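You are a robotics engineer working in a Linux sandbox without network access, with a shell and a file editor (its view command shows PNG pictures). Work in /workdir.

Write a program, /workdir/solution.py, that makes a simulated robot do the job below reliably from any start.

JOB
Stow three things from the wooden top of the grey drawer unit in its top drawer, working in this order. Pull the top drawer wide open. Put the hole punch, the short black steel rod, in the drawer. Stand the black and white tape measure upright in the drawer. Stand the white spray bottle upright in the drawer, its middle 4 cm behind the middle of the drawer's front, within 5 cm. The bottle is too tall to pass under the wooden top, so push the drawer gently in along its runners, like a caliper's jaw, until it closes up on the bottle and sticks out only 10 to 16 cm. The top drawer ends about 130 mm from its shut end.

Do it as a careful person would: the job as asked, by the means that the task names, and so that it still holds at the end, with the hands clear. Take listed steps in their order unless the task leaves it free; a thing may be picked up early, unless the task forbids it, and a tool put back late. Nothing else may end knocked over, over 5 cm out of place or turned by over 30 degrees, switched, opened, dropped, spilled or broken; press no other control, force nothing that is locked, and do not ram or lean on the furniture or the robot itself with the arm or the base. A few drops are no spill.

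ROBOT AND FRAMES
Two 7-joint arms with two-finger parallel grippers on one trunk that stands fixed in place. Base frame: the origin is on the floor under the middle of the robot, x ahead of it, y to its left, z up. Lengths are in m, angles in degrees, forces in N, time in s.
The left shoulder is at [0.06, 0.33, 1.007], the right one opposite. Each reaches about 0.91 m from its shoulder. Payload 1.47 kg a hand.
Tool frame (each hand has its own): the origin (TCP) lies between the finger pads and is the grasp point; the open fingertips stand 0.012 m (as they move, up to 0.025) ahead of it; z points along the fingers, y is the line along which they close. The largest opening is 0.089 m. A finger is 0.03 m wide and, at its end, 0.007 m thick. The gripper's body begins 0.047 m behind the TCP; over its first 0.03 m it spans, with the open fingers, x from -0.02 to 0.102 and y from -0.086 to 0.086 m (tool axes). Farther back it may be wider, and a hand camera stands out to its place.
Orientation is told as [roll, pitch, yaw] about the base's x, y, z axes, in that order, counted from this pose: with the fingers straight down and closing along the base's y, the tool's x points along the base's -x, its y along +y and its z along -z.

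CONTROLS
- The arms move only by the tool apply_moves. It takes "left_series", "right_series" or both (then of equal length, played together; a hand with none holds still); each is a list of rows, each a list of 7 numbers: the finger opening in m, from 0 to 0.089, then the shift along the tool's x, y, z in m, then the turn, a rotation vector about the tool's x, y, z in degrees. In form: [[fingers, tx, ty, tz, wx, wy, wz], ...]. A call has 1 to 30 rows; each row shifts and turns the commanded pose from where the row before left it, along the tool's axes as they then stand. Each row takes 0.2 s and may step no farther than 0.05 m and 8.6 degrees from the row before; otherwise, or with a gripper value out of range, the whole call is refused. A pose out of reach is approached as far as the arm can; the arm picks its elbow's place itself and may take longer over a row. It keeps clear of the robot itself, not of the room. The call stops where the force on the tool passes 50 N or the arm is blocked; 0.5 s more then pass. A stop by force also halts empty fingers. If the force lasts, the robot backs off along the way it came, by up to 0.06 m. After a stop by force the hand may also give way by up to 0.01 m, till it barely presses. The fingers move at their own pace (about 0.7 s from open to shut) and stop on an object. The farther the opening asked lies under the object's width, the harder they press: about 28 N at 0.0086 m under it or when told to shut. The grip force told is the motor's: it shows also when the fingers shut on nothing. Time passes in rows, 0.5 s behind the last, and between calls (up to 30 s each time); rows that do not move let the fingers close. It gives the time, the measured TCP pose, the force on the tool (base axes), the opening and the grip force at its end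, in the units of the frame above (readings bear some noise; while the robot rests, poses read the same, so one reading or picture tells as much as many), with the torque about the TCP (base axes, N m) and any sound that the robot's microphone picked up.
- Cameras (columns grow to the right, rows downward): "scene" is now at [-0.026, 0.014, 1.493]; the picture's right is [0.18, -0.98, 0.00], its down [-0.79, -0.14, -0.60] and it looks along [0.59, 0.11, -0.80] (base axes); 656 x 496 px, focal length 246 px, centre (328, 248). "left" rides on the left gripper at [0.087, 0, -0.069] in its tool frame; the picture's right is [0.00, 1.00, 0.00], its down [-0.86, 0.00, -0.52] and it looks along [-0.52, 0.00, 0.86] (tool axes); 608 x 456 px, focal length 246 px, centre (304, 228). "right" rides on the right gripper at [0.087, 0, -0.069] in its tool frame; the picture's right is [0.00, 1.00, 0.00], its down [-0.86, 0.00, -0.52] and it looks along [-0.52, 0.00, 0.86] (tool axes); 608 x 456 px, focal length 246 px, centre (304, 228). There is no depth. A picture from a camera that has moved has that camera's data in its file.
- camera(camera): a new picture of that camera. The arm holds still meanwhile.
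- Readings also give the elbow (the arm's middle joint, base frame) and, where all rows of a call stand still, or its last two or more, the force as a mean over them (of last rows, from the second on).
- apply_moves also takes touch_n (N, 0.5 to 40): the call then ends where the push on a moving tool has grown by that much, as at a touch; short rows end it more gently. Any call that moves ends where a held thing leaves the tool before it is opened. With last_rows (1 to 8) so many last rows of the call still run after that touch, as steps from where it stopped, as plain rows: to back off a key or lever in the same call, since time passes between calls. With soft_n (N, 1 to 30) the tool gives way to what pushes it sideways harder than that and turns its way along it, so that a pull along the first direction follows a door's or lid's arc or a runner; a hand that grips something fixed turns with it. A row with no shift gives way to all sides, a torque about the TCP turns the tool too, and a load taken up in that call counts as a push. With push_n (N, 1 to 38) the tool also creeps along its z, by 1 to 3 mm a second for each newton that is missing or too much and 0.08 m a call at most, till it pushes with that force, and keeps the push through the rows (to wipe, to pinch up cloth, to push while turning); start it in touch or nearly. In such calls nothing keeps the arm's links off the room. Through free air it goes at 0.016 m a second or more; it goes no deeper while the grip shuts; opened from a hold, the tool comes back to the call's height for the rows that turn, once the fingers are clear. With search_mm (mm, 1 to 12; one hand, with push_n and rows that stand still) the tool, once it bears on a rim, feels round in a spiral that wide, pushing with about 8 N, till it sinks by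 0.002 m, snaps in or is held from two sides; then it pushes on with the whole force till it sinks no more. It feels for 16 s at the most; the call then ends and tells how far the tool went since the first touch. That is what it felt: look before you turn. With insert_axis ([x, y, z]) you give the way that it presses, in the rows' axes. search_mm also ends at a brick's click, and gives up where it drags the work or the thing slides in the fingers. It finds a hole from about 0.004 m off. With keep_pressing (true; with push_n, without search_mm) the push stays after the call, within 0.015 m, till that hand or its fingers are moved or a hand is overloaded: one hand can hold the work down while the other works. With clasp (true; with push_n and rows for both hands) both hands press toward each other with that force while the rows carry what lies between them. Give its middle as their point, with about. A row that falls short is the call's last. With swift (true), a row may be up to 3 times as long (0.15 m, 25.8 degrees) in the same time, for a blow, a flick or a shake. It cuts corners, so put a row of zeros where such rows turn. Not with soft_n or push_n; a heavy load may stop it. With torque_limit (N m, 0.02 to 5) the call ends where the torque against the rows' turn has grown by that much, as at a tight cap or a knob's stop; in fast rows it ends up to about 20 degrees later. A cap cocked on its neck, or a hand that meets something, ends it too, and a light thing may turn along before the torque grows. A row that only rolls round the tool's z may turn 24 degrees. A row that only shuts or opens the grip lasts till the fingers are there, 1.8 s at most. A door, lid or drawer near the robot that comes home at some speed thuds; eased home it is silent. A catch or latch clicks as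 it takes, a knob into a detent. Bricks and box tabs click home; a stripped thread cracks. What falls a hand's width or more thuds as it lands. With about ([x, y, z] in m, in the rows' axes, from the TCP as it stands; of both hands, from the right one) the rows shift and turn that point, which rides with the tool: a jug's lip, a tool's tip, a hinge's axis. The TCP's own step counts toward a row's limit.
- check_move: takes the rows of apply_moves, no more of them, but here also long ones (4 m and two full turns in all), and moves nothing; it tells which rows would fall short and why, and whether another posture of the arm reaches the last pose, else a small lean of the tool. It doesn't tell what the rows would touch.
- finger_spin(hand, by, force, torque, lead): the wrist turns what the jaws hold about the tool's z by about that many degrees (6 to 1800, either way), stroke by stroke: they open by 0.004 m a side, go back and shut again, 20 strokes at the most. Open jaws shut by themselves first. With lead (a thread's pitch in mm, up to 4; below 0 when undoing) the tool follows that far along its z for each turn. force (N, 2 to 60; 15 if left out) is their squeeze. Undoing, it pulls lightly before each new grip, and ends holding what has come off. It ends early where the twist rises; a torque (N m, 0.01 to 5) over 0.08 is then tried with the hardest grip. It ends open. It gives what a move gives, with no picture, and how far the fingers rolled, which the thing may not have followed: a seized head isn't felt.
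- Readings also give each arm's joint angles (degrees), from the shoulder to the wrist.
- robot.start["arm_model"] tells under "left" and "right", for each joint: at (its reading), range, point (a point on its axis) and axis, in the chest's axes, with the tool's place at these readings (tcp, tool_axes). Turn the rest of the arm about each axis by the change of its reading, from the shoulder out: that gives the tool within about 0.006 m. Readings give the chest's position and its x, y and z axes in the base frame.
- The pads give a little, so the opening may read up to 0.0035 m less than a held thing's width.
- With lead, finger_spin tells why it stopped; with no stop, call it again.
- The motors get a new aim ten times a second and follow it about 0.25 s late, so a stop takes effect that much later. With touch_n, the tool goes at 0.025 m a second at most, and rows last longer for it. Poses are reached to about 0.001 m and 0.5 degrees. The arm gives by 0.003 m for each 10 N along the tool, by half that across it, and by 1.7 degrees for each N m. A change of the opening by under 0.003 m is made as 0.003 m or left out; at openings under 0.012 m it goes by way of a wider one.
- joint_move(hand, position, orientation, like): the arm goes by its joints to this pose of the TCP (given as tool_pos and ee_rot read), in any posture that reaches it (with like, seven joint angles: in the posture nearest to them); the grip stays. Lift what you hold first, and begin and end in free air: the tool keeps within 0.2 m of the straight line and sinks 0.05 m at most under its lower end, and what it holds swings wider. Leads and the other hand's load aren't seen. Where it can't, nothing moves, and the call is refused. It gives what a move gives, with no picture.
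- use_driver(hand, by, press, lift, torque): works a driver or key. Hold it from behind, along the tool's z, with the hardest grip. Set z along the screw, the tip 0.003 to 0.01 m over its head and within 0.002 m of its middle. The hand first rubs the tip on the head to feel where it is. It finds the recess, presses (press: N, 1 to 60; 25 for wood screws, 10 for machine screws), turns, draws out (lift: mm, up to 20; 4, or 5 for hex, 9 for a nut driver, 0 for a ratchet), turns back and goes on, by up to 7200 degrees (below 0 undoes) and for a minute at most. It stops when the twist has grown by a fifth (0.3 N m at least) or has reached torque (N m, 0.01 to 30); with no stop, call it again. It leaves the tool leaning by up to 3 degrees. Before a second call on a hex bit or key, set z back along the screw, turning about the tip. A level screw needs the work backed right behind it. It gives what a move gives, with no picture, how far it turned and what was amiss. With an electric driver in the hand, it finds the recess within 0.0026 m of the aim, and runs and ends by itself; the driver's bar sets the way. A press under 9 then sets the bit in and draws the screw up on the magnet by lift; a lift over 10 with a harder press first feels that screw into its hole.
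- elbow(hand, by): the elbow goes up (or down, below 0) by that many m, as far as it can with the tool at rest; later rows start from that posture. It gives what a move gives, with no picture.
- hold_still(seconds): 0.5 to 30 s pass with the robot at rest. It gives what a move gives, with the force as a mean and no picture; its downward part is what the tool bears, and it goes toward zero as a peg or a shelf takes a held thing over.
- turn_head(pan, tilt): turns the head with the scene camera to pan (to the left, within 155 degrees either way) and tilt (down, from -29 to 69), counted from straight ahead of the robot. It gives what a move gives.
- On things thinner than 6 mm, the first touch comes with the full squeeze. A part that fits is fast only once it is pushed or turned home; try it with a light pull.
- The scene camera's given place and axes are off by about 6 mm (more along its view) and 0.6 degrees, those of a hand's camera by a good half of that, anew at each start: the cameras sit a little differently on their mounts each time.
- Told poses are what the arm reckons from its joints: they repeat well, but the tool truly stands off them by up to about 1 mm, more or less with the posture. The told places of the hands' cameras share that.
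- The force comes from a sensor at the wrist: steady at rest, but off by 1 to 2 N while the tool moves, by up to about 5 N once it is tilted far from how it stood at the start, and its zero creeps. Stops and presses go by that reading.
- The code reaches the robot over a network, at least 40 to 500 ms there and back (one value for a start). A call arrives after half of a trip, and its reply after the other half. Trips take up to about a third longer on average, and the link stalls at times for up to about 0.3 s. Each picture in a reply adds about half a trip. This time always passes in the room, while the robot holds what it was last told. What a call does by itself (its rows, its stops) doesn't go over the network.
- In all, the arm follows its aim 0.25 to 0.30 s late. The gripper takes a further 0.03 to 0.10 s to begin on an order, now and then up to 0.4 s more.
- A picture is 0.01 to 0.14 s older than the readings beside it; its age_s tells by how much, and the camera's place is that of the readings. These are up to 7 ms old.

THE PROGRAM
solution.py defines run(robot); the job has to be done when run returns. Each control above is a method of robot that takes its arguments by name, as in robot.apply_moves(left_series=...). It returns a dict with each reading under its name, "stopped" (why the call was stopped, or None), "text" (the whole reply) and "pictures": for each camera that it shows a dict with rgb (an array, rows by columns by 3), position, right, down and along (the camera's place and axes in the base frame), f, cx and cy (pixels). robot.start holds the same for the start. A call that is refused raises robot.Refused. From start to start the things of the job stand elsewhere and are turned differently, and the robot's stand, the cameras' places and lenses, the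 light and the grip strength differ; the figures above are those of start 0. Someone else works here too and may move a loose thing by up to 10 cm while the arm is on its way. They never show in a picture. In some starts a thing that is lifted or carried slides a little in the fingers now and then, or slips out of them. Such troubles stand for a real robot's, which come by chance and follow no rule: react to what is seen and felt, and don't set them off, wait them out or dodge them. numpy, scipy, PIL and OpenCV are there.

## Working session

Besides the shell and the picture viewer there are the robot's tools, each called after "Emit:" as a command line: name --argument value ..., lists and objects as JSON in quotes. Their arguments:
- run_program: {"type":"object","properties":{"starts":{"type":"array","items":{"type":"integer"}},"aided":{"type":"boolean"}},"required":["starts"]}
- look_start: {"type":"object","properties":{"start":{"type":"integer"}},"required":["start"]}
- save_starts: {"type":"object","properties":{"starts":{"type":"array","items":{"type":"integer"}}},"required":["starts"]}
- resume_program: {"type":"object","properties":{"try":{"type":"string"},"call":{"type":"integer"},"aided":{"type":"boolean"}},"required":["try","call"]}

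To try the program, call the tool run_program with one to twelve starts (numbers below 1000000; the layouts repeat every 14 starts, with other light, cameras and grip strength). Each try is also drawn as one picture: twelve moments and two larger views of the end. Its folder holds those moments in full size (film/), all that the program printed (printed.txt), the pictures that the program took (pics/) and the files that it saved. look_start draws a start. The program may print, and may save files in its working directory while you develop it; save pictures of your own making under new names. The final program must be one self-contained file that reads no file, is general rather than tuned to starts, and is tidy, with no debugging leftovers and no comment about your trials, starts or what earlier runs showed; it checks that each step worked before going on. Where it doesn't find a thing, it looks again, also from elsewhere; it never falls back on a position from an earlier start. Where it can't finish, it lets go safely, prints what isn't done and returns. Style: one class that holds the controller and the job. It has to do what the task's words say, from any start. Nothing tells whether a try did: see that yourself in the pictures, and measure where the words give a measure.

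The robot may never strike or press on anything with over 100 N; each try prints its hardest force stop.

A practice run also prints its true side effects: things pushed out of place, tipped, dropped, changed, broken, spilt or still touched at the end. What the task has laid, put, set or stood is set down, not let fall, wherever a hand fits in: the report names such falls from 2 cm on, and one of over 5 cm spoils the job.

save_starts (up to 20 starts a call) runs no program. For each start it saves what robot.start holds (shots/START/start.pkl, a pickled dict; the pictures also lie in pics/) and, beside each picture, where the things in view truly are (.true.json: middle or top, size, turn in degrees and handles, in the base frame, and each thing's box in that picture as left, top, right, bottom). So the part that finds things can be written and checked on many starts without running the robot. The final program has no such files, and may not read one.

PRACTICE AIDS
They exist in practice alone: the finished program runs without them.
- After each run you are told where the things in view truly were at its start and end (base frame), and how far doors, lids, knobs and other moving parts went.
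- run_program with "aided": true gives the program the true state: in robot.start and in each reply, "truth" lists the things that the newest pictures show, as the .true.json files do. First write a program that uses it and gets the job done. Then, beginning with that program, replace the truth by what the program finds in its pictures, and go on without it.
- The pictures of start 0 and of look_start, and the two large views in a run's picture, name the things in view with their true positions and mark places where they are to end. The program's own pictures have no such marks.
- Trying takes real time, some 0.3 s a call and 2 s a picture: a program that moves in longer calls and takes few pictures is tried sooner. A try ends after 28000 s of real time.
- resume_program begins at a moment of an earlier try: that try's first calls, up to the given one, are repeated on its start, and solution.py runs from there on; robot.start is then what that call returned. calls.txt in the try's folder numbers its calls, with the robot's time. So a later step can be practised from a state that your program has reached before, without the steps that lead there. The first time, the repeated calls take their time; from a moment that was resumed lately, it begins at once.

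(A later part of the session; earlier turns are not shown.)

View /tmp/a.png

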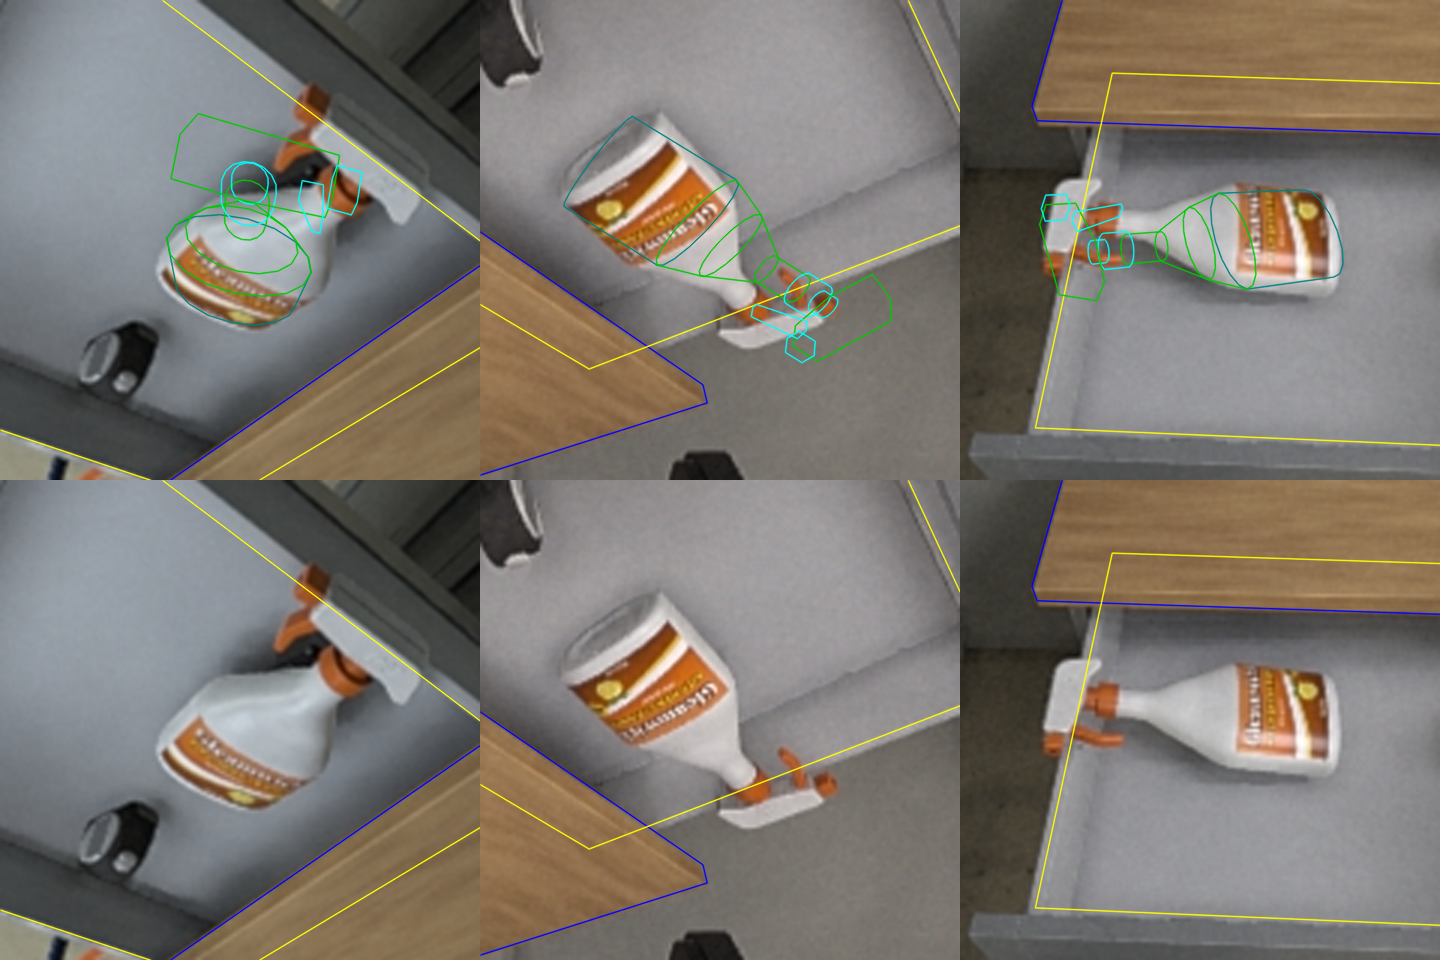

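```bash
cd /workdir; ls; ls dev runs; wc -l dev/stow.py dev/aid.py; sed -n 1,420p dev/stow.py
```

```text
dev
pics
runs
shots
solution.py
start0
dev:
aid.py
c1.py
d1.py
d2.py
d3.py
e1.py
e2.py
e3.py
e4.py
e5.py
f1.py
fake.py
g1.py
lib0.py
logs.py
mont.py
p1.py
pv.py
s1.py
s2.py
s3.py
s4.py
s5.py
s6.py
s7.py
sh.py
stow.py
stow_v1.py
stow_v2.py
stow_v3.py
stow_v4.py
t1.py
t2.py
t3.py
u1.py
u2.py
u3.py
v1.py
v2.py
v3.py
v4.py
v5.py
v6.py
vz.py

runs:
002_start12
003_start0
004_start0
005_start0
006_start0
007_start10
007_start13
008_start0
009_start1
009_start2
009_start3
009_start4
009_start5
009_start6
009_start7
010_start10
010_start11
010_start12
010_start13
010_start2
010_start3
010_start8
010_start9
013_start0
013_start10
013_start11
013_start12
014_start0
014_start1
014_start11
014_start13
014_start2
014_start3
014_start4
014_start5
014_start6
014_start7
014_start8
014_start9
 1176 dev/stow.py
   77 dev/aid.py
 1253 total
"""Stow a hole punch, a tape measure and a spray bottle in the top drawer of a drawer unit.

Poses are 4 x 4 matrices in the frame of the unit: its origin is the middle of the wooden top's
upper front edge, x points into the unit, y to the left and z up. Lengths are in m.
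"""
import collections
import itertools

import cv2
import numpy as np
from numpy.linalg import inv, norm
from scipy.spatial.transform import Rotation


def shift(x=0.0, y=0.0, z=0.0):
    pose = np.eye(4)
    pose[:3, 3] = x, y, z
    return pose


def turn(axis, degrees):
    i, j = {"x": (1, 2), "y": (2, 0), "z": (0, 1)}[axis]
    pose = np.eye(4)
    pose[i, i] = pose[j, j] = np.cos(np.radians(degrees))
    pose[j, i] = np.sin(np.radians(degrees))
    pose[i, j] = -pose[j, i]
    return pose


def aim(position, heading=0.0, tilt=0.0, roll=0.0):
    """Tool pose whose fingers lean by tilt from straight down toward heading."""
    down = np.diag([-1.0, 1.0, -1.0, 1.0])
    return shift(*position) @ turn("z", heading) @ turn("y", -tilt) @ down @ turn("z", roll)


def carry_points(poses, points):
    return points @ np.swapaxes(poses[..., :3, :3], -1, -2) + poses[..., None, :3, 3]


def apart(a, b):
    """Distance and angle (degrees) between poses."""
    cosine = (np.sum(a[..., :3, :3] * b[..., :3, :3], axis=(-1, -2)) - 1) / 2
    return norm(a[..., :3, 3] - b[..., :3, 3], axis=-1), np.degrees(np.arccos(np.clip(cosine, -1, 1)))


def direction(vectors):
    return vectors / np.maximum(norm(vectors, axis=-1, keepdims=True), 1e-9)


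def dot(a, b):
    return np.sum(a * b, axis=-1)


def angle_between(a, b):
    return np.degrees(np.arccos(np.clip(dot(a, b), -1, 1)))


def block(low, high, pose=np.eye(4), margin=0.0):
    """Box as its middle's pose and its half sizes."""
    low, high = np.array(low, float), np.array(high, float)
    return pose @ shift(*(low + high) / 2), (high - low) / 2 + margin


def ramp(values, low, high):
    return np.clip((values - low) / (high - low), 0, 1)


def lattice(*axes):
    return np.array(list(itertools.product(*axes)), float)


def rings(*sections):
    """Points round a body whose sections (z, half length, half width) are ovals."""
    angles = np.linspace(0, 2 * np.pi, 16, endpoint=False)
    return np.array([(a * np.cos(t), b * np.sin(t), z) for z, a, b in sections for t in angles])


def slab(outline, *ys):
    """Points of a plate with this outline (x, z) between the given y."""
    return np.array([(x, y, z) for x, z in outline for y in ys])


def arc(radius, height, degrees):
    return [(radius * np.cos(t), height + radius * np.sin(t)) for t in np.radians(np.arange(0, degrees + 1, 20))]


def tipped(lean):
    """Pose of the bottle when it leans by this angle over a long edge of its base."""
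    edge = shift(y=-np.copysign(0.028, lean))
    return edge @ turn("x", lean) @ inv(edge)


def lean_of(pose):
    return np.degrees(np.arctan2(pose[2, 1], pose[2, 2]))


def head_grip(heading, tilt, roll):
    """Tool pose whose fingertips are on the bottle's axis and just clear of its collar."""
    height = 0.2295 + 0.0256 * np.cos(np.radians(tilt)) + 0.015 * np.sin(np.radians(tilt))
    return turn("z", heading) @ aim((-0.015 * np.sin(np.radians(tilt)), 0, height), 0, tilt, roll)


def climb(score, state, moves, rounds):
    """Pattern search: make any move that raises the score, with ever smaller steps."""
    best, size = score(state), 1.0
    for _ in range(60):
        before = best
        for move, sign in itertools.product(moves, (1, -1)):
            trial = move(state, sign * size)
            value = score(trial)
            if value > best:
                best, state = value, trial
        if best == before:
            size /= 2
            if size < 0.5 ** rounds:
                break
    return best, state


HANDS = {"left": 1, "right": -1}
CAMERAS = (*HANDS, "scene")
OPEN, NECK_GAP = 0.088, 0.06
UPPER_ARM, FOREARM, WRIST_OFFSET, HAND_LENGTH = 0.298, 0.351, 0.076, 0.247
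PLATE_EDGE = 0.16
PARKED_JOINTS = [0, -50, -16, 123, 12, 93, 122]

TOP_DEPTH, TOP_HALF_WIDTH, TOP_THICKNESS = 0.598, 0.308, 0.021
FRONT_FACE, FRONT_THICKNESS, FRONT_TOP = 0.028, 0.032, -0.029
HANDLE_LEVEL, FLOOR_LEVEL, WALL_TOP, INNER_HALF_WIDTH = -0.0955, -0.135, -0.058, 0.257
TOP_POINTS = lattice(np.linspace(0, TOP_DEPTH, 12), np.linspace(-TOP_HALF_WIDTH, TOP_HALF_WIDTH, 12), (-TOP_THICKNESS, 0))
FREE_DEPTH, BOTTLE_SETBACK, LIFT = 0.4, 0.04, 0.025

YAWS = range(0, 360, 15)
TRIES = 10

PUNCH, TAPE, BOTTLE = "hole punch", "tape measure", "spray bottle"

# What a pixel counts for a part's paint, by what lies behind the part and by what the pixel shows:
# wood, white, black, orange, and a thin dark streak. A margin is bare, unlike that of a shadow.
WHITE, BLACK, ORANGE, PRINTED, MARGIN, STREAK, STREAK_MARGIN = range(1, 8)
EVIDENCE = {
    "room": {WHITE: (-0.5, 0, -0.3, -0.5, 0), ORANGE: (-1, -1, -1, 3, 0)},
    "top": {WHITE: (-1, 1, 0.3, 0, 0), BLACK: (-1, 0.4, 1, -1, 0), ORANGE: (-1, -1, -1, 3, 0),
            PRINTED: (-0.3, 1, 0.7, 1, 0), MARGIN: (0, -0.4, -0.4, 0, 0),
            STREAK: (-0.2, 0.3, 0, -1, 1.2), STREAK_MARGIN: (0, -0.2, -0.2, 0, -0.5)},
    "drawer": {WHITE: (-0.5, 0, -0.3, 0, 0), BLACK: (-1, -0.7, 1, -1, 0), ORANGE: (-1, -1, -1, 3, 0),
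               PRINTED: (0, 0, 0, 1, 0), MARGIN: (0, 0, -0.5, 0, 0),
               STREAK: (-1, -0.2, -0.2, -1, 1.2), STREAK_MARGIN: (0, 0, 0, 0, -0.5)},
}

ROD = rings((-0.047, 0.6, 0.6), (-0.03, 1, 1), (0.047, 1, 1))[:, ::-1]
CASE = slab(arc(0.035, -0.0015, 180) + [(-0.035, -0.0335), (0.035, -0.0335)], -0.014, 0.014)

# A thing's frame lies in the middle of its underside, x along its length. "boxes" and "balls"
# bound it; "grips" are (tool pose, width, cost); "rests" are the ways it can stand or lie.
THINGS = {
    PUNCH: {
        "boxes": [((-0.048, -0.008, 0), (0.048, 0.008, 0.015))],
        "balls": [(x, 0, 0.008, 0.008) for x in np.linspace(-0.042, 0.042, 7)],
        "grips": [(aim((0.0, 0, 0.006), heading + skew, tilt, roll), 0.012, tilt / 25 + abs(skew) / 10)
                  for heading in (0, 180) for skew in (0, -20, 20)
                  for tilt in (0, 10, 20, 30, 40) for roll in (0, 180) if tilt or not heading],
        "rests": [np.eye(4)],
        "parts": [(STREAK, ROD * (1, 0.005, 0.005) + (0, 0, 0.006))],
        "margin": [(STREAK_MARGIN, lattice((-0.065, 0.065), (-0.024, 0.024), (0.006,))), (0, ROD * (1.1, 0.011, 0.011) + (0, 0, 0.006))],
        "mark": (STREAK, (0, 0, 0.006), 0.006),
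        "least": (12, 2.5),
    },
    TAPE: {
        "boxes": [((-0.036, -0.016, 0), (0.036, 0.016, 0.067))],
        "balls": [(x, 0, z, 0.017) for x in (-0.022, 0, 0.022) for z in (0.017, 0.05)],
        "grips": [(aim((0, 0, height), heading + side, tilt, roll), width, cost + tilt / 60)
                  for heading, height, width, cost in ((0, 0.035, 0.032, 0), (90, 0.03, 0.072, 1.5))
                  for side in (0, 180) for tilt in range(0, 181, 10) for roll in (0, 180) if tilt or not side]
        + [(shift(z=0.0335) @ turn("x", side) @ aim((0, 0, 0), heading, tilt, roll), 0.067, 2 + tilt / 60)
           for side in (90, -90) for heading in (0, 180) for tilt in (0, 20, 40) for roll in (0, 180)],
        "rests": [np.eye(4)] + [shift(z=0.016) @ turn("x", angle) @ shift(z=-0.0335) for angle in (90, -90)],
        "parts": [(BLACK, CASE + (0, 0, 0.0335))] + [(WHITE, slab(arc(0.025, 0.033, 340), y)) for y in (-0.016, 0.016)]
        + [(PRINTED, slab(arc(0.019, 0.033, 340), y)) for y in (-0.017, 0.017)]
        + [(WHITE, slab([(0.014, 0.066), (0.022, 0.066), (0.029, 0.058), (0.026, 0.054)], -0.007, 0.007))],
        "margin": [(MARGIN, CASE * (1.5, 2, 1.5) + (0, 0, 0.0335)), (0, CASE * (1.15, 1.3, 1.15) + (0, 0, 0.0335))],
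        "mark": (BLACK, (0, 0, 0.0335), 0.02),
        "least": (30, 5),
    },
    BOTTLE: {
        "boxes": [((-0.055, -0.032, 0), (0.055, 0.032, 0.13)), ((-0.04, -0.027, 0.13), (0.04, 0.027, 0.195)),
                  ((-0.062, -0.019, 0.195), (0.044, 0.019, 0.272))],
        "balls": [(x, 0, z, 0.029) for x in (-0.025, 0.025) for z in (0.029, 0.07, 0.11)]
        + [(0, 0, 0.16, 0.025), (0, 0, 0.2, 0.02), (-0.04, 0, 0.21, 0.012)]
        + [(x, 0, 0.25, 0.02) for x in (-0.042, -0.01, 0.024)],
        "grips": [(head_grip(heading + skew, tilt, roll), 0.027, tilt / 45 + abs(skew) / 12)
                  for heading in (0, 180) for skew in (0, -20, 20)
                  for tilt in range(0, 81, 10) for roll in (0, 180) if tilt or heading]
        + [(aim((0, 0, 0.19), 180 + side, tilt, roll) @ shift(z=-0.008), 0.031, 4 + abs(side) / 50)
           for side in (0, -25, 25, -50, 50) for tilt in (65, 80, 90) for roll in (0, 180)],
        "rests": [tipped(lean) for lean in (0, 30, -30, 65, -65, 90, -90)],
        "parts": [(PRINTED, rings((0.002, 0.051, 0.028), (0.1, 0.052, 0.029))),
                  (WHITE, rings((0.1, 0.052, 0.029), (0.135, 0.038, 0.023))),
                  (WHITE, rings((0.135, 0.038, 0.023), (0.172, 0.014, 0.013))),
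                  (WHITE, rings((0.172, 0.013, 0.013), (0.205, 0.013, 0.013))),
                  (ORANGE, rings((0.205, 0.0155, 0.0155), (0.225, 0.0155, 0.0155))),
                  (ORANGE, rings((0.225, 0.01, 0.01), (0.236, 0.01, 0.01))),
                  (WHITE, slab([(-0.044, 0.242), (-0.044, 0.268), (0.03, 0.269), (0.04, 0.24), (0, 0.236)], -0.013, 0.013)),
                  (ORANGE, lattice((-0.058, -0.044), (-0.009, 0.009), (0.246, 0.264))),
                  (ORANGE, slab([(-0.046, 0.198), (-0.041, 0.198), (-0.028, 0.24), (-0.04, 0.242)], -0.006, 0.006))],
        "margin": [],
        "mark": (ORANGE, (0, 0, 0.22), 0.012),
        "least": (45, 30),
    },
}


class Stower:
    """The controller and the job."""

    def __init__(self, robot):
        self.robot = robot
        self.state = dict(robot.start)
        self.unit = np.eye(4)
        self.opening = 0.0
        self.jaws = {hand: OPEN for hand in HANDS}
        self.places = {}
        self.held = None
        self.set_down = set()
        self.tries = collections.Counter()
        self.unit_touched = False
        self.ajar = False
        self.wood_tones = {}

    # ---- Moving the arms ----

    def call(self, control, **arguments):
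        try:
            reply = getattr(self.robot, control)(**arguments)
        except self.robot.Refused as refusal:
            raise RuntimeError(f"{control} was refused ({refusal})") from None
        self.state.update(reply)
        return reply

    def tool(self, hand):
        roll, pitch, yaw = self.state[f"{hand}_ee_rot"]
        pose = turn("z", yaw) @ turn("y", pitch) @ turn("x", roll) @ aim((0, 0, 0))
        return inv(self.unit) @ shift(*self.state[f"{hand}_tool_pos"]) @ pose

    def width(self, hand):
        return self.state[f"{hand}_gripper_width"]

    def force(self, hand):
        return self.unit[:3, :3].T @ self.state[f"{hand}_force"]

    def rows(self, hand, path, stride, swing):
        """Rows that take the tool through the poses of path."""
        rows, here = [], self.tool(hand)
        for there in path:
            offset = there[:3, 3] - here[:3, 3]
            rotation = Rotation.from_matrix(here[:3, :3].T @ there[:3, :3]).as_rotvec()
            count = int(max(norm(offset) / stride, np.degrees(norm(rotation)) / swing)) + 1
            for k in range(count):
                axes = here[:3, :3] @ Rotation.from_rotvec(rotation * k / count).as_matrix()
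                rows.append([self.jaws[hand], *(axes.T @ offset / count).tolist(),
                             *np.degrees(rotation / count).tolist()])
            here = there
        return rows

    def reachable(self, hand, path):
        try:
            reply = self.robot.check_move(**{f"{hand}_series": self.rows(hand, path, 1.0, 180)})
        except self.robot.Refused:
            return False
        return "fall short" not in reply["text"]

    def glide(self, hand, path, stride=0.035, swing=8.0, **options):
        """Follow path; returns why the arm stopped early, or None."""
        rows = self.rows(hand, path, stride, swing)
        for first in range(0, len(rows), 30):
            stopped = self.call("apply_moves", **{f"{hand}_series": rows[first:first + 30]}, **options)["stopped"]
            if stopped:
                return stopped
        return None

    def move(self, hand, path, **options):
        """Follow path to its end, or raise."""
        stopped = self.glide(hand, path, **options)
        distance, angle = apart(self.tool(hand), path[-1])
        if stopped or distance > 0.012 or angle > 5:
            raise RuntimeError(f"the {hand} hand did not arrive: {stopped or 'out of reach'}")

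    def feel(self, hand, goal, newtons=3.0, stride=0.005):
        """Go toward goal until the tool meets something; tells whether it did."""
        return bool(self.glide(hand, [goal], stride, touch_n=newtons))

    def set_jaws(self, hand, width, **options):
        self.jaws[hand] = float(width)
        self.call("apply_moves", **{f"{hand}_series": [[self.jaws[hand], 0, 0, 0, 0, 0, 0]] * 2}, **options)
        return self.width(hand)

    def parking(self, hand):
        """Pose beside the drawer, out of the head's view, from which the hand's camera sees the top."""
        side = HANDS[hand]
        return inv(self.unit) @ aim((0.3, 0.38 * side, 1.2), -45 * side, 28)

    def parked(self, hand):
        distance, angle = apart(self.tool(hand), self.parking(hand))
        return distance < 0.02 and angle < 8

    def travel(self, hand, goal):
        """Go to goal by a clear route; False if there is none."""
        for path in self.routes(hand, self.tool(hand), goal, self.jaws[hand]):
            if self.reachable(hand, path):
                self.move(hand, path)
                return True
        return False

    def park(self, *hands):
        for hand in hands:
            if self.parked(hand):
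                continue
            self.jaws[hand] = OPEN
            if not self.travel(hand, self.parking(hand)):
                self.glide(hand, [shift(z=max(0.02, 0.35 - self.tool(hand)[2, 3])) @ self.tool(hand)], touch_n=10)
            if not self.parked(hand) or np.abs(np.subtract(self.state[f"{hand}_joint angles"], PARKED_JOINTS)).max() > 25:
                pose = self.unit @ self.parking(hand) @ inv(aim((0, 0, 0)))
                self.call("joint_move", hand=hand, position=pose[:3, 3].tolist(), like=PARKED_JOINTS,
                          orientation=Rotation.from_matrix(pose[:3, :3]).as_euler("xyz", degrees=True).tolist())

    # ---- The robot's shape and the room's ----

    @staticmethod
    def fingertip(width):
        """How far the fingertips stand ahead of the TCP at this opening."""
        return np.sqrt(0.055 ** 2 - (width / 2 - 0.008) ** 2) - 0.0294

    def hand_balls(self, width):
        """Spheres (x, y, z, radius) that cover the hand, in the tool frame."""
        tip, half = self.fingertip(width), width / 2
        side = [(x, half + 0.004, tip - 0.004, 0.004) for x in (-0.012, 0, 0.012)]
        side += [(x, half + 0.007, tip - back, 0.008) for x in (-0.009, 0.009) for back in (0.018, 0.034)]
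        side += [(0, half + 0.014, tip - 0.052, 0.015), (0, 0.041 + 0.4 * width, -0.045 - 0.3 * width, 0.015),
                 (-0.01, 0.04, -0.06, 0.015), (0.02, 0.04, -0.06, 0.015),
                 (0.005, 0.024, -0.08, 0.035), (0.003, 0.018, -0.115, 0.04), (0, 0.014, -0.15, 0.042)]
        middle = [(-0.044, 0, -0.097, 0.026), (0.087, 0, -0.078, 0.028), (0.055, 0, -0.1, 0.016),
                  (0, 0, -0.19, 0.046), (0, 0, -0.23, 0.046), (0, 0, -0.27, 0.046)]
        return np.array(side + [(x, -y, z, r) for x, y, z, r in side] + middle)

    def shoulder(self, hand):
        point = np.add(self.robot.start["arm_model"][hand]["point"][1], self.robot.start["chest position"])
        return carry_points(inv(self.unit), point[None])[0]

    def posture(self, hand, poses):
        """Wrist, elbow, the last joint's angle from its stop, and the cost of the arm's strain."""
        shoulder, axis = self.shoulder(hand), poses[..., :3, 2]
        heel = poses[..., :3, 3] - HAND_LENGTH * axis

        def across(vectors, normal):
            return direction(vectors - normal * dot(vectors, normal)[..., None])

        span = norm(heel + WRIST_OFFSET * across(shoulder - heel, axis) - shoulder, axis=-1)
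        elbow = shoulder + (0, 0, 0.1)
        for _ in range(3):
            crank = across(elbow - heel, axis)
            wrist = heel + WRIST_OFFSET * crank
            line, length = direction(wrist - shoulder), norm(wrist - shoulder, axis=-1, keepdims=True)
            along = np.clip((length ** 2 + UPPER_ARM ** 2 - FOREARM ** 2) / (2 * length), -UPPER_ARM, UPPER_ARM)
            elbow = shoulder + along * line + np.sqrt(UPPER_ARM ** 2 - along ** 2) * across(np.array([0, 0, 1.0]), line)
        twist = np.degrees(np.arctan2(dot(crank, poses[..., :3, 1]), dot(crank, poses[..., :3, 0]))) % 360
        forearm = direction(wrist - elbow)
        bend = angle_between(direction(heel - elbow), axis)
        roll = angle_between(across(axis, forearm), across(shoulder - elbow, forearm))
        strain = (np.maximum(span - 0.6, 0) / 0.03 + np.maximum(0.3 - span, 0) / 0.05
                  + np.maximum(np.abs(twist - 180) - 135, 0) / 20
                  + np.maximum(25 - bend, 0) / 15 + np.maximum(bend - 125, 0) / 20
                  + np.maximum(roll - 75, 0) / 20)
        return wrist, elbow, twist, np.where((span > 0.643) | (span < 0.2), np.inf, strain)

    def inner_face(self):
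        return FRONT_FACE + FRONT_THICKNESS - self.opening

    def obstacles(self, hand, ignore):
        """Boxes to keep off; the first two are the faces that things stand on."""
        face, inner = FRONT_FACE - self.opening, self.inner_face()
        boxes = [block((0, -TOP_HALF_WIDTH, -TOP_THICKNESS), (TOP_DEPTH, TOP_HALF_WIDTH, 0)),
                 block((inner, -0.27, -0.17), (0.1, 0.27, FLOOR_LEVEL)),
                 block((FRONT_FACE, -0.29, -0.9), (TOP_DEPTH, 0.29, -TOP_THICKNESS)),
                 block((0.12, -2, -0.9), (1, -0.37, 1.5)),
                 block((TOP_DEPTH, -2, -0.9), (1, 2, 1.5)),
                 block((-2, 0.74, -0.9), (1, 2, 1.5)),
                 block((-0.07, -0.07, -0.32), (0.11, 0.07, 0.02), self.tool("left" if hand == "right" else "right"))]
        boxes += [block((inner, y - 0.012, -0.17), (0.1, y + 0.012, WALL_TOP + 0.005))
                  for y in (-INNER_HALF_WIDTH - 0.01, INNER_HALF_WIDTH + 0.01)]
        if "front" not in ignore:
            boxes += [block((face, -0.3, -0.175), (inner, 0.3, FRONT_TOP)),
                      block((face - 0.028, -0.05, HANDLE_LEVEL - 0.02), (face, 0.05, HANDLE_LEVEL + 0.02))]
        if "back" not in ignore:
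            boxes.append(block((0.4, -TOP_HALF_WIDTH, 0), (TOP_DEPTH, TOP_HALF_WIDTH, 0.065)))
        for name, pose in self.places.items():
            if name not in ignore:
                boxes += [block(low, high, pose, 0.003) for low, high in THINGS[name]["boxes"]]
        return boxes

    def clearance(self, hand, poses, width, ignore=(), load=None):
        """Least gaps of arm, hand and load to the standing faces and to all else, and the strain."""
        balls = self.hand_balls(width)
        if load:
            name, in_hand = load
            cover = np.array(THINGS[name]["balls"])
            balls = np.vstack([balls, np.column_stack([carry_points(in_hand, cover[:, :3]), cover[:, 3]])])
        wrist, elbow, twist, strain = self.posture(hand, poses)
        shares = np.linspace(0, 1, 6)
        forearm = wrist[..., None, :] + shares[:, None] * (elbow - wrist)[..., None, :]
        points = np.concatenate([carry_points(poses, balls[:, :3]), forearm], axis=-2).astype(np.float32)
        radii = np.concatenate([balls[:, 3], 0.055 + 0.035 * shares])
        gaps = []
        for pose, half in self.obstacles(hand, ignore):
            beyond = np.abs((points - pose[:3, 3].astype(np.float32)) @ pose[:3, :3].astype(np.float32)) - half.astype(np.float32)
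            x, y, z = np.moveaxis(np.maximum(beyond, 0), -1, 0)
            gaps.append((np.sqrt(x * x + y * y + z * z) - radii).min(axis=-1))
        return np.min(gaps[:2], axis=0), np.min(gaps[2:], axis=0), twist, strain

    def pose_cost(self, hand, poses, width, ignore=(), load=None):
        ground, other, _, strain = self.clearance(hand, poses, width, ignore, load)
```

```bash
cd /workdir; sed -n 420,800p dev/stow.py
```

```text
        ground, other, _, strain = self.clearance(hand, poses, width, ignore, load)
        return np.where((ground < -0.003) | (other < 0.001), np.inf, strain + np.maximum(0.03 - other, 0) / 0.012)

    # ---- Seeing ----

    def project(self, view, points):
        """Pixels and depths of points."""
        seen = carry_points(view["lens"] @ self.unit, points)
        return seen[..., :2] / np.maximum(seen[..., 2:], 0.02) + view["offset"], seen[..., 2]

    def outline(self, view, points):
        """The outline of a convex body in sixteenths of a pixel, or None if it is behind the camera."""
        pixels, depths = self.project(view, points)
        ahead = depths > 0.02
        return cv2.convexHull(np.int32(16 * pixels[ahead]))[:, 0] if ahead.sum() > 2 else None

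    def stencil(self, view, bodies, grow=0):
        mask = np.zeros(view["tones"].shape[1:], np.uint8)
        for points in bodies:
            outline = self.outline(view, points)
            if outline is not None:
                cv2.fillConvexPoly(mask, outline, 1, shift=4)
        return cv2.dilate(mask, np.ones((2 * grow + 1,) * 2, np.uint8)) > 0

    def arm_pieces(self, hand, whole):
        """The convex pieces of the jaws and, if whole, of the rest of the arm."""
        half, tip = self.width(hand) / 2 - 0.003, self.fingertip(self.width(hand)) + 0.003
        pad = [(half, tip), (half + 0.014, tip), (half + 0.027, tip - 0.04), (half, tip - 0.04)]
        links = [(half, tip - 0.035), (half + 0.034, tip - 0.035), (half + 0.045, -0.055), (0.004, -0.055)]
        pieces = [np.array([(x, side * y, z) for x in (-0.02, 0.02) for y, z in piece])
                  for piece in (pad, links) for side in (-1, 1)]
        pieces.append(lattice((-0.03, 0.036), (-0.1, 0.1), (-0.08, -0.047)))
        if not whole:
            return [carry_points(self.tool(hand), piece) for piece in pieces]
        pieces += [rings((-0.06, 0.045, 0.062), (-0.29, 0.05, 0.05)), lattice((0.03, 0.115), (-0.026, 0.026), (-0.11, -0.055))]
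        joints = [carry_points(self.tool(hand), np.array([(0, 0, -HAND_LENGTH)])), self.posture(hand, self.tool(hand))[0],
                  carry_points(inv(self.unit), np.array([self.state[f"{hand}_elbow"]])), self.shoulder(hand)]
        ball = 0.075 * direction(lattice(*[(-1, 0, 1)] * 3))
        return ([carry_points(self.tool(hand), piece) for piece in pieces]
                + [np.vstack([one + ball, other + ball]) for one, other in zip(joints, joints[1:])])

    def make_view(self, camera, picture):
        """A picture as the tones of its pixels (red, blue, brightness) and its projection."""
        axes = np.array([picture[key] for key in ("right", "down", "along")])
        lens = np.eye(4)
        lens[:3] = (np.array([[picture["f"], 0, picture["cx"] - 0.5], [0, picture["f"], picture["cy"] - 0.5], [0, 0, 1]])
                    @ np.column_stack([axes, -axes @ picture["position"]]))
        red, green, blue = np.moveaxis(np.log(cv2.GaussianBlur(np.float32(picture["rgb"]), (0, 0), 0.6) + 8), -1, 0)
        view = {"camera": camera, "lens": lens, "offset": np.zeros(2), "f": picture["f"],
                "tones": np.array([red - green, blue - green, np.maximum(red, green)])}
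        view["eye"] = carry_points(inv(self.unit), np.array([picture["position"]]))[0]
        view["hidden"] = self.stencil(view, [piece for hand in HANDS if hand == camera or not self.parked(hand)
                                             for piece in self.arm_pieces(hand, hand != camera)])
        return view

    def sort_colours(self, view, top, drawer):
        """Share each pixel among wood, white, black and orange, going by the wood's own tone."""
        red, blue, light = view["tones"]
        wooden = top & ~view["hidden"] & (red - blue > 0.36) & (red > 0.05) & (red < 0.42)
        if wooden.sum() > 500:
            self.wood_tones[view["camera"]] = np.median(red[wooden]), np.median(blue[wooden])
        wood_red, wood_blue = self.wood_tones.get(view["camera"], (0.22, -0.38))
        floor = drawer & ~view["hidden"]
        dark = np.where(drawer, np.median(light[floor]) - 0.05 if floor.any() else 0,
                        np.median(light[wooden] if wooden.sum() > 500 else light)) - light
        grey = ramp(wood_red - red + blue - wood_blue, 0.15, 0.35)
        black = np.maximum(grey * ramp(dark, 0.3, 0.7), ramp(dark, 0.6, 1.0))
        orange = ramp(red - wood_red, 0.12, 0.3) * (1 - black)
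        white = grey * (1 - black - orange)
        sizes = [int(0.011 * view["f"] / max(view["eye"][2] - level, 0.06)) * 2 + 1 for level in (FLOOR_LEVEL, 0)]
        filled = [cv2.morphologyEx(light, cv2.MORPH_CLOSE, np.ones((size, size), np.uint8)) for size in sizes]
        streak = ramp(np.where(drawer, *filled) - light, 0.15, 0.5) * np.minimum(0.5 + black + 2 * white, 1)
        view["colours"] = np.float32([1 - white - black - orange, white, black, orange, streak]) * ~view["hidden"]

    def top_fit(self, view):
        """How much more of the top's outline is filled with wood than with anything else."""
        return (view["colours"][0][self.top_pixels(view)] - 0.5).sum()

    def backdrops(self, view):
        """The pixels that show the top, and those that show the drawer's inside."""
        top = self.stencil(view, [TOP_POINTS])
        mouth = lattice(np.linspace(min(self.inner_face(), 0.1), 0.1, 12), np.linspace(-1, 1, 12) * INNER_HALF_WIDTH, (min(WALL_TOP, view["eye"][2] - 0.05),))
        return top, self.stencil(view, [mouth]) & ~top

    def photo(self, camera):
        return self.make_view(camera, self.call("camera", camera=camera)["pictures"][camera])

    def look(self, camera):
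        return self.prepare(self.photo(camera))

    def prepare(self, view):
        """Work out what each pixel counts for each paint; a view from afar is first fitted to the top."""
        self.sort_colours(view, *self.backdrops(view))
        if view["camera"] not in HANDS or self.parked(view["camera"]):
            moves = [lambda offset, size, axis=axis: offset + 2 * size * axis for axis in np.eye(2)]
            view["offset"] = climb(lambda offset: self.top_fit({**view, "offset": offset}), np.zeros(2), moves, 2)[1]
        top, view["drawer"] = self.backdrops(view)
        view["gains"] = np.zeros((8, *top.shape), np.float32)
        for backdrop, pixels in (("room", ~top & ~view["drawer"]), ("top", top), ("drawer", view["drawer"])):
            for paint, weights in EVIDENCE[backdrop].items():
                view["gains"][paint] += np.tensordot(np.float32(weights), view["colours"], 1) * pixels
        return view

    def gains(self, view, name, pose):
        """Draw a thing at a pose; returns what each pixel in the drawing's box counts for it, in cm2."""
        thing = THINGS[name]
        parts = [(paint, carry_points(pose, points)) for paint, points in thing["margin"] + thing["parts"]]
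        parts[len(thing["margin"]):] = sorted(parts[len(thing["margin"]):], key=lambda part: -norm(part[1].mean(axis=0) - view["eye"]))
        drawn = [(paint, outline) for paint, points in parts if (outline := self.outline(view, points)) is not None]
        if not drawn:
            return np.zeros(1)
        corners = np.vstack([outline for _, outline in drawn]) // 16
        (left, top), (right, bottom) = np.maximum(corners.min(axis=0), 0), np.maximum(corners.max(axis=0) + 2, 0)
        gains = view["gains"][:, top:bottom, left:right]
        if not gains.size:
            return np.zeros(1)
        paints = np.zeros(gains.shape[1:], np.uint8)
        for paint, outline in drawn:
            cv2.fillConvexPoly(paints, np.int32(outline - (16 * left, 16 * top)), paint, shift=4)
        if name != BOTTLE and self.level_under(pose) == FLOOR_LEVEL:
            paints *= view["drawer"][top:bottom, left:right]
        return np.take_along_axis(gains, paints[None], 0) * (100 * norm(pose[:3, 3] - view["eye"]) / view["f"]) ** 2

    def support(self, views, name, pose):
        """How well the views bear a pose out; one in which the thing is covered counts little."""
        x, y, _ = carry_points(pose, THINGS[name]["parts"][0][1]).T
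        if self.level_under(pose) == FLOOR_LEVEL:
            fits = (x.min() > self.inner_face() - 0.008 and np.abs(y).max() < INNER_HALF_WIDTH + 0.004
                    and x.mean() < (0 if name == TAPE else 0.03))
        else:
            fits = x.mean() < FREE_DEPTH and abs(y.mean()) < TOP_HALF_WIDTH
        sums = np.array([self.gains(view, name, pose).sum() for view in views if fits])
        return np.maximum(sums, 0.5 * sums).sum() if fits else -np.inf

    def hints(self, views, name, rest, level):
        """Spots on a face, with their votes, over which the views agree on a thing's most telling paint."""
        (paint, _, radius), cell = THINGS[name]["mark"], 0.004
        xs, width = ((self.inner_face() - cell, 0.07), INNER_HALF_WIDTH) if level else ((0, FREE_DEPTH), TOP_HALF_WIDTH)
        grid = np.stack(np.meshgrid(np.arange(*xs, cell), np.arange(-width, width, cell), [level]), -1)[:, :, 0]
        votes = np.zeros(grid.shape[:2], np.float32)
        for view in views:
            pixels, depths = self.project(view, grid + (0, 0, self.mark(name, rest)[2]))
            gains = view["gains"][paint].clip(0, 1) * (view["drawer"] if level and name != BOTTLE else 1)
            plan = (depths > 0.05) * cv2.remap(gains, np.float32(pixels), None, cv2.INTER_LINEAR)
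            votes += cv2.morphologyEx(plan, cv2.MORPH_CLOSE, np.ones((int(radius / cell) * 2 + 1,) * 2, np.uint8))
        votes = np.subtract(*(cv2.GaussianBlur(votes ** 2, (0, 0), size * radius / cell) for size in (1, 2)))
        peaks = (votes == cv2.dilate(votes, np.ones((9, 9), np.uint8))) & (votes > 0.03)
        return list(zip(votes[peaks], grid[peaks]))

    def poses_round(self, views, name, pose):
        """The two best of a coarse set of poses round this one."""
        poses = [shift(x, y) @ self.spun(name, pose, yaw) for x, y in 0.013 * lattice((-1, 0, 1), (-1, 0, 1)) for yaw in YAWS[::2]]
        return sorted(poses, key=lambda pose: self.support(views, name, pose))[-2:]

    def guesses(self, views, name):
        found = []
        for rest in THINGS[name]["rests"]:
            hints = self.hints(views, name, rest, 0.0) + self.hints(views, name, rest, FLOOR_LEVEL)
            for _, spot in sorted(hints, key=lambda hint: hint[0])[-3:]:
                found += self.poses_round(views, name, shift(*spot - self.mark(name, rest) * (1, 1, 0)) @ rest)
        return sorted(found, key=lambda pose: self.support(views, name, pose))[-6:]

    @staticmethod
    def mark(name, pose):
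        """Where a thing's most telling part is."""
        return carry_points(pose, np.array([THINGS[name]["mark"][1]]))[0]

    def spun(self, name, pose, degrees):
        centre = shift(*self.mark(name, pose))
        return centre @ turn("z", degrees) @ inv(centre) @ pose

    def leant(self, pose, degrees):
        """A fallen bottle's pose with more lean and its head over the same spot; one that stands stays so."""
        lean = lean_of(pose)
        if abs(lean) < 5:
            return pose
        leaning = pose @ inv(tipped(lean)) @ tipped(np.copysign(np.clip(abs(lean) + degrees, 12, 90), lean))
        return shift(*(self.mark(BOTTLE, pose) - self.mark(BOTTLE, leaning))[:2]) @ leaning

    def nudges(self, name):
        """Small moves of a thing on the face that it rests on."""
        moves = [lambda pose, size: self.spun(name, pose, 12 * size)]
        moves += [lambda pose, size, axis=axis: shift(*0.008 * size * axis) @ pose for axis in np.eye(3)[:2]]
        return moves + [lambda pose, size: self.leant(pose, 6 * size)] * (name == BOTTLE)

    def search(self, views, name):
        """The pose that the views bear out best anywhere on the top or in the drawer, and its score."""
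        def score(pose):
            return self.support(views, name, pose)

        rough = sorted((climb(score, pose, self.nudges(name), 1) for pose in self.guesses(views, name)), key=lambda fit: -fit[0])
        seeds = [pose for _, pose in rough[:2]] + [self.spun(name, pose, yaw) for _, pose in rough[:1] for yaw in (-25, 25, 180)]
        return max((climb(score, pose, self.nudges(name), 3) for pose in seeds), key=lambda fit: fit[0], default=(0, None))

    def refine(self, views, name, expected, moves, slack=0.03):
        """The pose near the expected one that the views bear out best, and its score."""
        def score(pose):
            distance, angle = norm(self.mark(name, pose) - self.mark(name, expected)), apart(pose, expected)[1]
            support = self.support(views, name, pose)
            return min(support, support * np.exp(-(distance / slack) ** 2 - (angle / 30) ** 2))

        starts = [move(expected, size) for move in moves for size in (-1.5, -0.75, 0, 0.75, 1.5)]
        return max((climb(score, pose, moves, 3) for pose in sorted(starts, key=score)[-2:]), key=lambda fit: fit[0])

    def agreement(self, views, name, pose):
        """The share by which the pixels that speak for a pose outweigh those against it."""
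        gains = np.concatenate([self.gains(view, name, pose).ravel() for view in views])
        return gains.sum() / (np.abs(gains).sum() + 1)

    def without_others(self, view, name):
        """The view with the pixels of the other things left out."""
        bodies = [carry_points(pose, points) for other, pose in self.places.items() if other != name
                  for _, points in THINGS[other]["parts"]]
        return {**view, "gains": view["gains"] * ~self.stencil(view, bodies, 2)}

    def top_pixels(self, view):
        return self.stencil(view, [TOP_POINTS]) & ~view["hidden"]

    def fit_unit(self, views, seeds):
        """Move the unit's frame from the seed with the warmest colour to where the views show the top.

        Tells whether the top's outline is then wood for the most part."""
        def warmth(unit):
            self.unit = unit
            tones = np.hstack([view["tones"][:2, self.top_pixels(view)] for view in views])
            return np.minimum(tones[0] - tones[1], 0.7).sum() / (tones.shape[1] + 3000)

        def score(unit):
            self.unit = unit
            return sum(self.top_fit(view) for view in views)

        moves = [lambda unit, size, axis=axis: shift(*0.02 * size * np.array(axis)) @ unit
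                 for axis in ((1, 0, 0), (0, 1, 0), (0, 0, 1), (1, 0, -1), (2, 0, -1))]
        moves.append(lambda unit, size: unit @ turn("z", 3 * size))
        self.unit = max(seeds, key=warmth)
        for rounds in (1, 4):
            for view in views:
                self.sort_colours(view, *self.backdrops(view))
            best, self.unit = climb(score, self.unit, moves, rounds)
        return best > 0.15 * sum(self.top_pixels(view).sum() for view in views) > 0 and abs(self.unit[2, 3] - 0.9) < 0.15

    def find_unit(self):
        """Find the top roughly, turning the head if need be, and then finely from the parked hands."""
        seeds = [shift(x, y, 0.9) for x, y in lattice(np.arange(0.35, 0.9, 0.1), np.arange(-0.4, 0.45, 0.1))]
        views = [self.make_view(camera, picture) for camera, picture in self.robot.start["pictures"].items()]
        pans = [0, 35, -35]
        while not self.fit_unit(views, seeds):
            if not pans:
                raise RuntimeError("the drawer unit is nowhere to be seen")
            self.call("turn_head", pan=pans.pop(0), tilt=50)
            views = [self.photo(camera) for camera in CAMERAS]
        self.park(*HANDS)
        if not self.fit_unit([self.photo(camera) for camera in CAMERAS], [self.unit]):
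            raise RuntimeError("the drawer unit's top is not where it was first seen")
        if abs(self.unit[1, 0]) < np.sin(np.radians(2)):
            self.unit = shift(*self.unit[:3, 3])

    def locate(self, views, name):
        """Note where the views show a thing. One that was set down stays there unless they speak against it."""
        views = [self.without_others(view, name) for view in views]
        least, known = THINGS[name]["least"][0], self.places.pop(name, None)
        fits = [self.search(views, name)]
        if known is not None:
            score, pose = self.refine(views, name, known, self.nudges(name))
            distance, angle = apart(pose, known)
            if name in self.set_down and (distance < 0.012 and angle < 15 or score < least and name != BOTTLE):
                score, pose = score if name == BOTTLE else max(score, least), known
            fits.append((1.25 * score, pose))
        score, pose = max(fits, key=lambda fit: fit[0])
        if score > least:
            self.places[name] = pose

    def survey(self):
        """Look for the things from afar and, for those that don't show, from over the drawer and the top."""
        wanted = [name for name in reversed(THINGS) if name == BOTTLE or not self.stowed(name) or self.places[name][0, 3] < -0.03]
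        views = [self.look(camera) for camera in CAMERAS]
        vantages = [(hand, aim((x, 0.1 * side, 0.32), -20 * side, tilt))
                    for hand, side in HANDS.items() for x, tilt in ((-0.2, 0), (-0.03, 15))]
        for hand, vantage in [(None, None)] + vantages:
            if hand:
                self.park(*(other for other in HANDS if other != hand))
                if not self.travel(hand, vantage):
                    continue
                views.append(self.look(hand))
            for name in wanted:
                self.locate(views, name)
            wanted = [name for name in wanted if name not in self.places]
            if not wanted:
                break
        self.park(*HANDS)

    def close_views(self, hand, name):
        """What the hand's camera shows of a thing; the bottle is too big for that camera alone."""
        return [self.without_others(self.look(camera), name)
                for camera in [hand] + [camera for camera in CAMERAS if camera != hand and name == BOTTLE]]

    def inspect(self, hand, name):
        """Correct a thing's place from close by, or raise if it has gone from there."""
        views = self.close_views(hand, name)
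        score, pose = self.refine(views, name, self.places[name], self.nudges(name))
        if (score < THINGS[name]["least"][1] or self.agreement(views, name, pose) < 0.4
                or norm(self.mark(name, pose) - self.mark(name, self.places[name])) > 0.017):
            raise RuntimeError(f"the {name} is not where it was seen before")
        self.places[name] = pose

    def hanging(self, hand):
        """The pose in which the bottle is seen to hang in the jaws."""
        tool = self.tool(hand)
        moves = [lambda pose, size, axis=axis: shift(*0.012 * size * axis) @ pose for axis in tool[:3, (0, 2)].T]
        moves.append(lambda pose, size: tool @ turn("y", 4 * size) @ inv(tool) @ pose)
        return self.refine(self.close_views(hand, BOTTLE), BOTTLE, tool @ self.held[1], moves, 0.08)[1]

    # ---- Planning ----

    def routes(self, hand, start, goal, width, ignore=(), load=None):
        """The best few clear paths between two poses, each by way of two more points."""
        relative = Rotation.from_matrix(goal[:3, :3] @ start[:3, :3].T)
        spin = 2 * np.arctan2(*relative.as_quat(canonical=True)[2:])
        lean = (Rotation.from_rotvec([0, 0, -spin]) * relative).as_rotvec()
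        first, last = start[:3, 3], goal[:3, 3]
        one, two = (2 * first + last) / 3, (first + 2 * last) / 3
        vias = [(one + (0, y, z), two + (0, y, z)) for y in (0, -0.06, 0.06, -0.12, 0.12) for z in (0, 0.06, 0.14)]
        corners = [np.array([x, end[1] + y, max(end[2], 0.03) + z]) for end in (first, last)
                   for x in (-0.08, -0.2) for y in (0, -0.12, 0.12) for z in (0, 0.1)]
        corners += [end + (0, 0, z) for end in (first, last) for z in (0.06, 0.14)]
        vias += [(via, (via + last) / 2) if norm(via - first) < norm(via - last) else ((first + via) / 2, via)
                 for via in corners]
        share = np.linspace(0, 1, 37)
        early, late = np.minimum(1.5 * share, 1), np.maximum(1.5 * share - 0.5, 0)
        weights = np.maximum(1 - np.abs(3 * share[:, None] - np.arange(4)), 0)
        lines = weights @ np.array([(first, *pair, last) for pair in vias])
        lengths = norm(np.diff(lines, axis=1), axis=-1).sum(axis=1)
        found = []
        for whole in (spin, spin - np.copysign(2 * np.pi, spin)):
            paths = np.tile(np.eye(4), (3, *lines.shape[:2], 1, 1))
            paths[..., :3, 3] = lines
            for k, timing in enumerate((share, early, late)):
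                turning = Rotation.from_rotvec(timing[:, None] * [0, 0, whole]) * Rotation.from_rotvec(timing[:, None] * lean)
                paths[k, :, :, :3, :3] = turning.as_matrix() @ start[:3, :3]
            ground, other, twist, strain = self.clearance(hand, paths, width, ignore, load)
            gap = np.minimum(ground + 0.01, other)
            least = np.minimum(gap[..., [0, -1]].min(axis=-1) - 0.002, 0.012)
            strain = np.minimum(strain, 6)
            cost = (4 * lengths + abs(whole) / 3 + strain.mean(axis=-1) + strain.max(axis=-1) / 2
                    + 150 * np.maximum(0.05 - (other if load else gap), 0).mean(axis=-1)
                    + 4 * (np.abs(np.diff(twist, axis=-1)) > 180).sum(axis=-1))
            if load:
                x, y = np.moveaxis((paths @ load[1])[..., :2, 3], -1, 0)
                outside = np.abs(y) - np.where(x > 0, TOP_HALF_WIDTH, INNER_HALF_WIDTH) + 0.05
                cost += (30 * ground + 30 * np.maximum(outside + 0.05, 0)).mean(axis=-1)
                cost[outside.max(axis=-1) > max(outside[0, 0, 0], 0) + 0.015] = np.inf
            cost[gap.min(axis=-1) < least] = np.inf
            for k in range(3):
                best = np.argmin(cost[k])
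                found.append((cost[k, best], list(paths[k, best, 4::4])))
        return [path for cost, path in sorted(found, key=lambda entry: entry[0]) if np.isfinite(cost)]

    @staticmethod
    def jaw_gap(name, width):
        """Opening with which the jaws come over a thing of this width."""
        return min(OPEN, width + (0.03 if name == PUNCH else 0.045))

    @staticmethod
    def level_under(pose):
        """Height of the face under a thing: the top's or the drawer floor's."""
        return 0.0 if pose[2, 3] > FLOOR_LEVEL / 2 and pose[0, 3] > -0.03 else FLOOR_LEVEL

    def grasp_pose(self, name, grip, width):
        """The grip on the thing where it is, raised so that the fingertips clear what it rests on."""
        pose = self.places[name] @ grip
        lowest = pose[2, 3] + self.fingertip(width) * pose[2, 2] - 0.015 * abs(pose[2, 0])
        return shift(z=max(0.0, self.level_under(self.places[name]) + 0.0015 - lowest)) @ pose

    def ignored(self, name):
        return (name, "back") if self.places[name][0, 3] > 0.33 else (name,)

    def spots_in_drawer(self, name):
        """Poses at which a thing may be set down, and their costs. The middle lane is the bottle's.

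        The dear ones are way stations, from which the thing is taken anew with another grip."""
        if name == BOTTLE:
```

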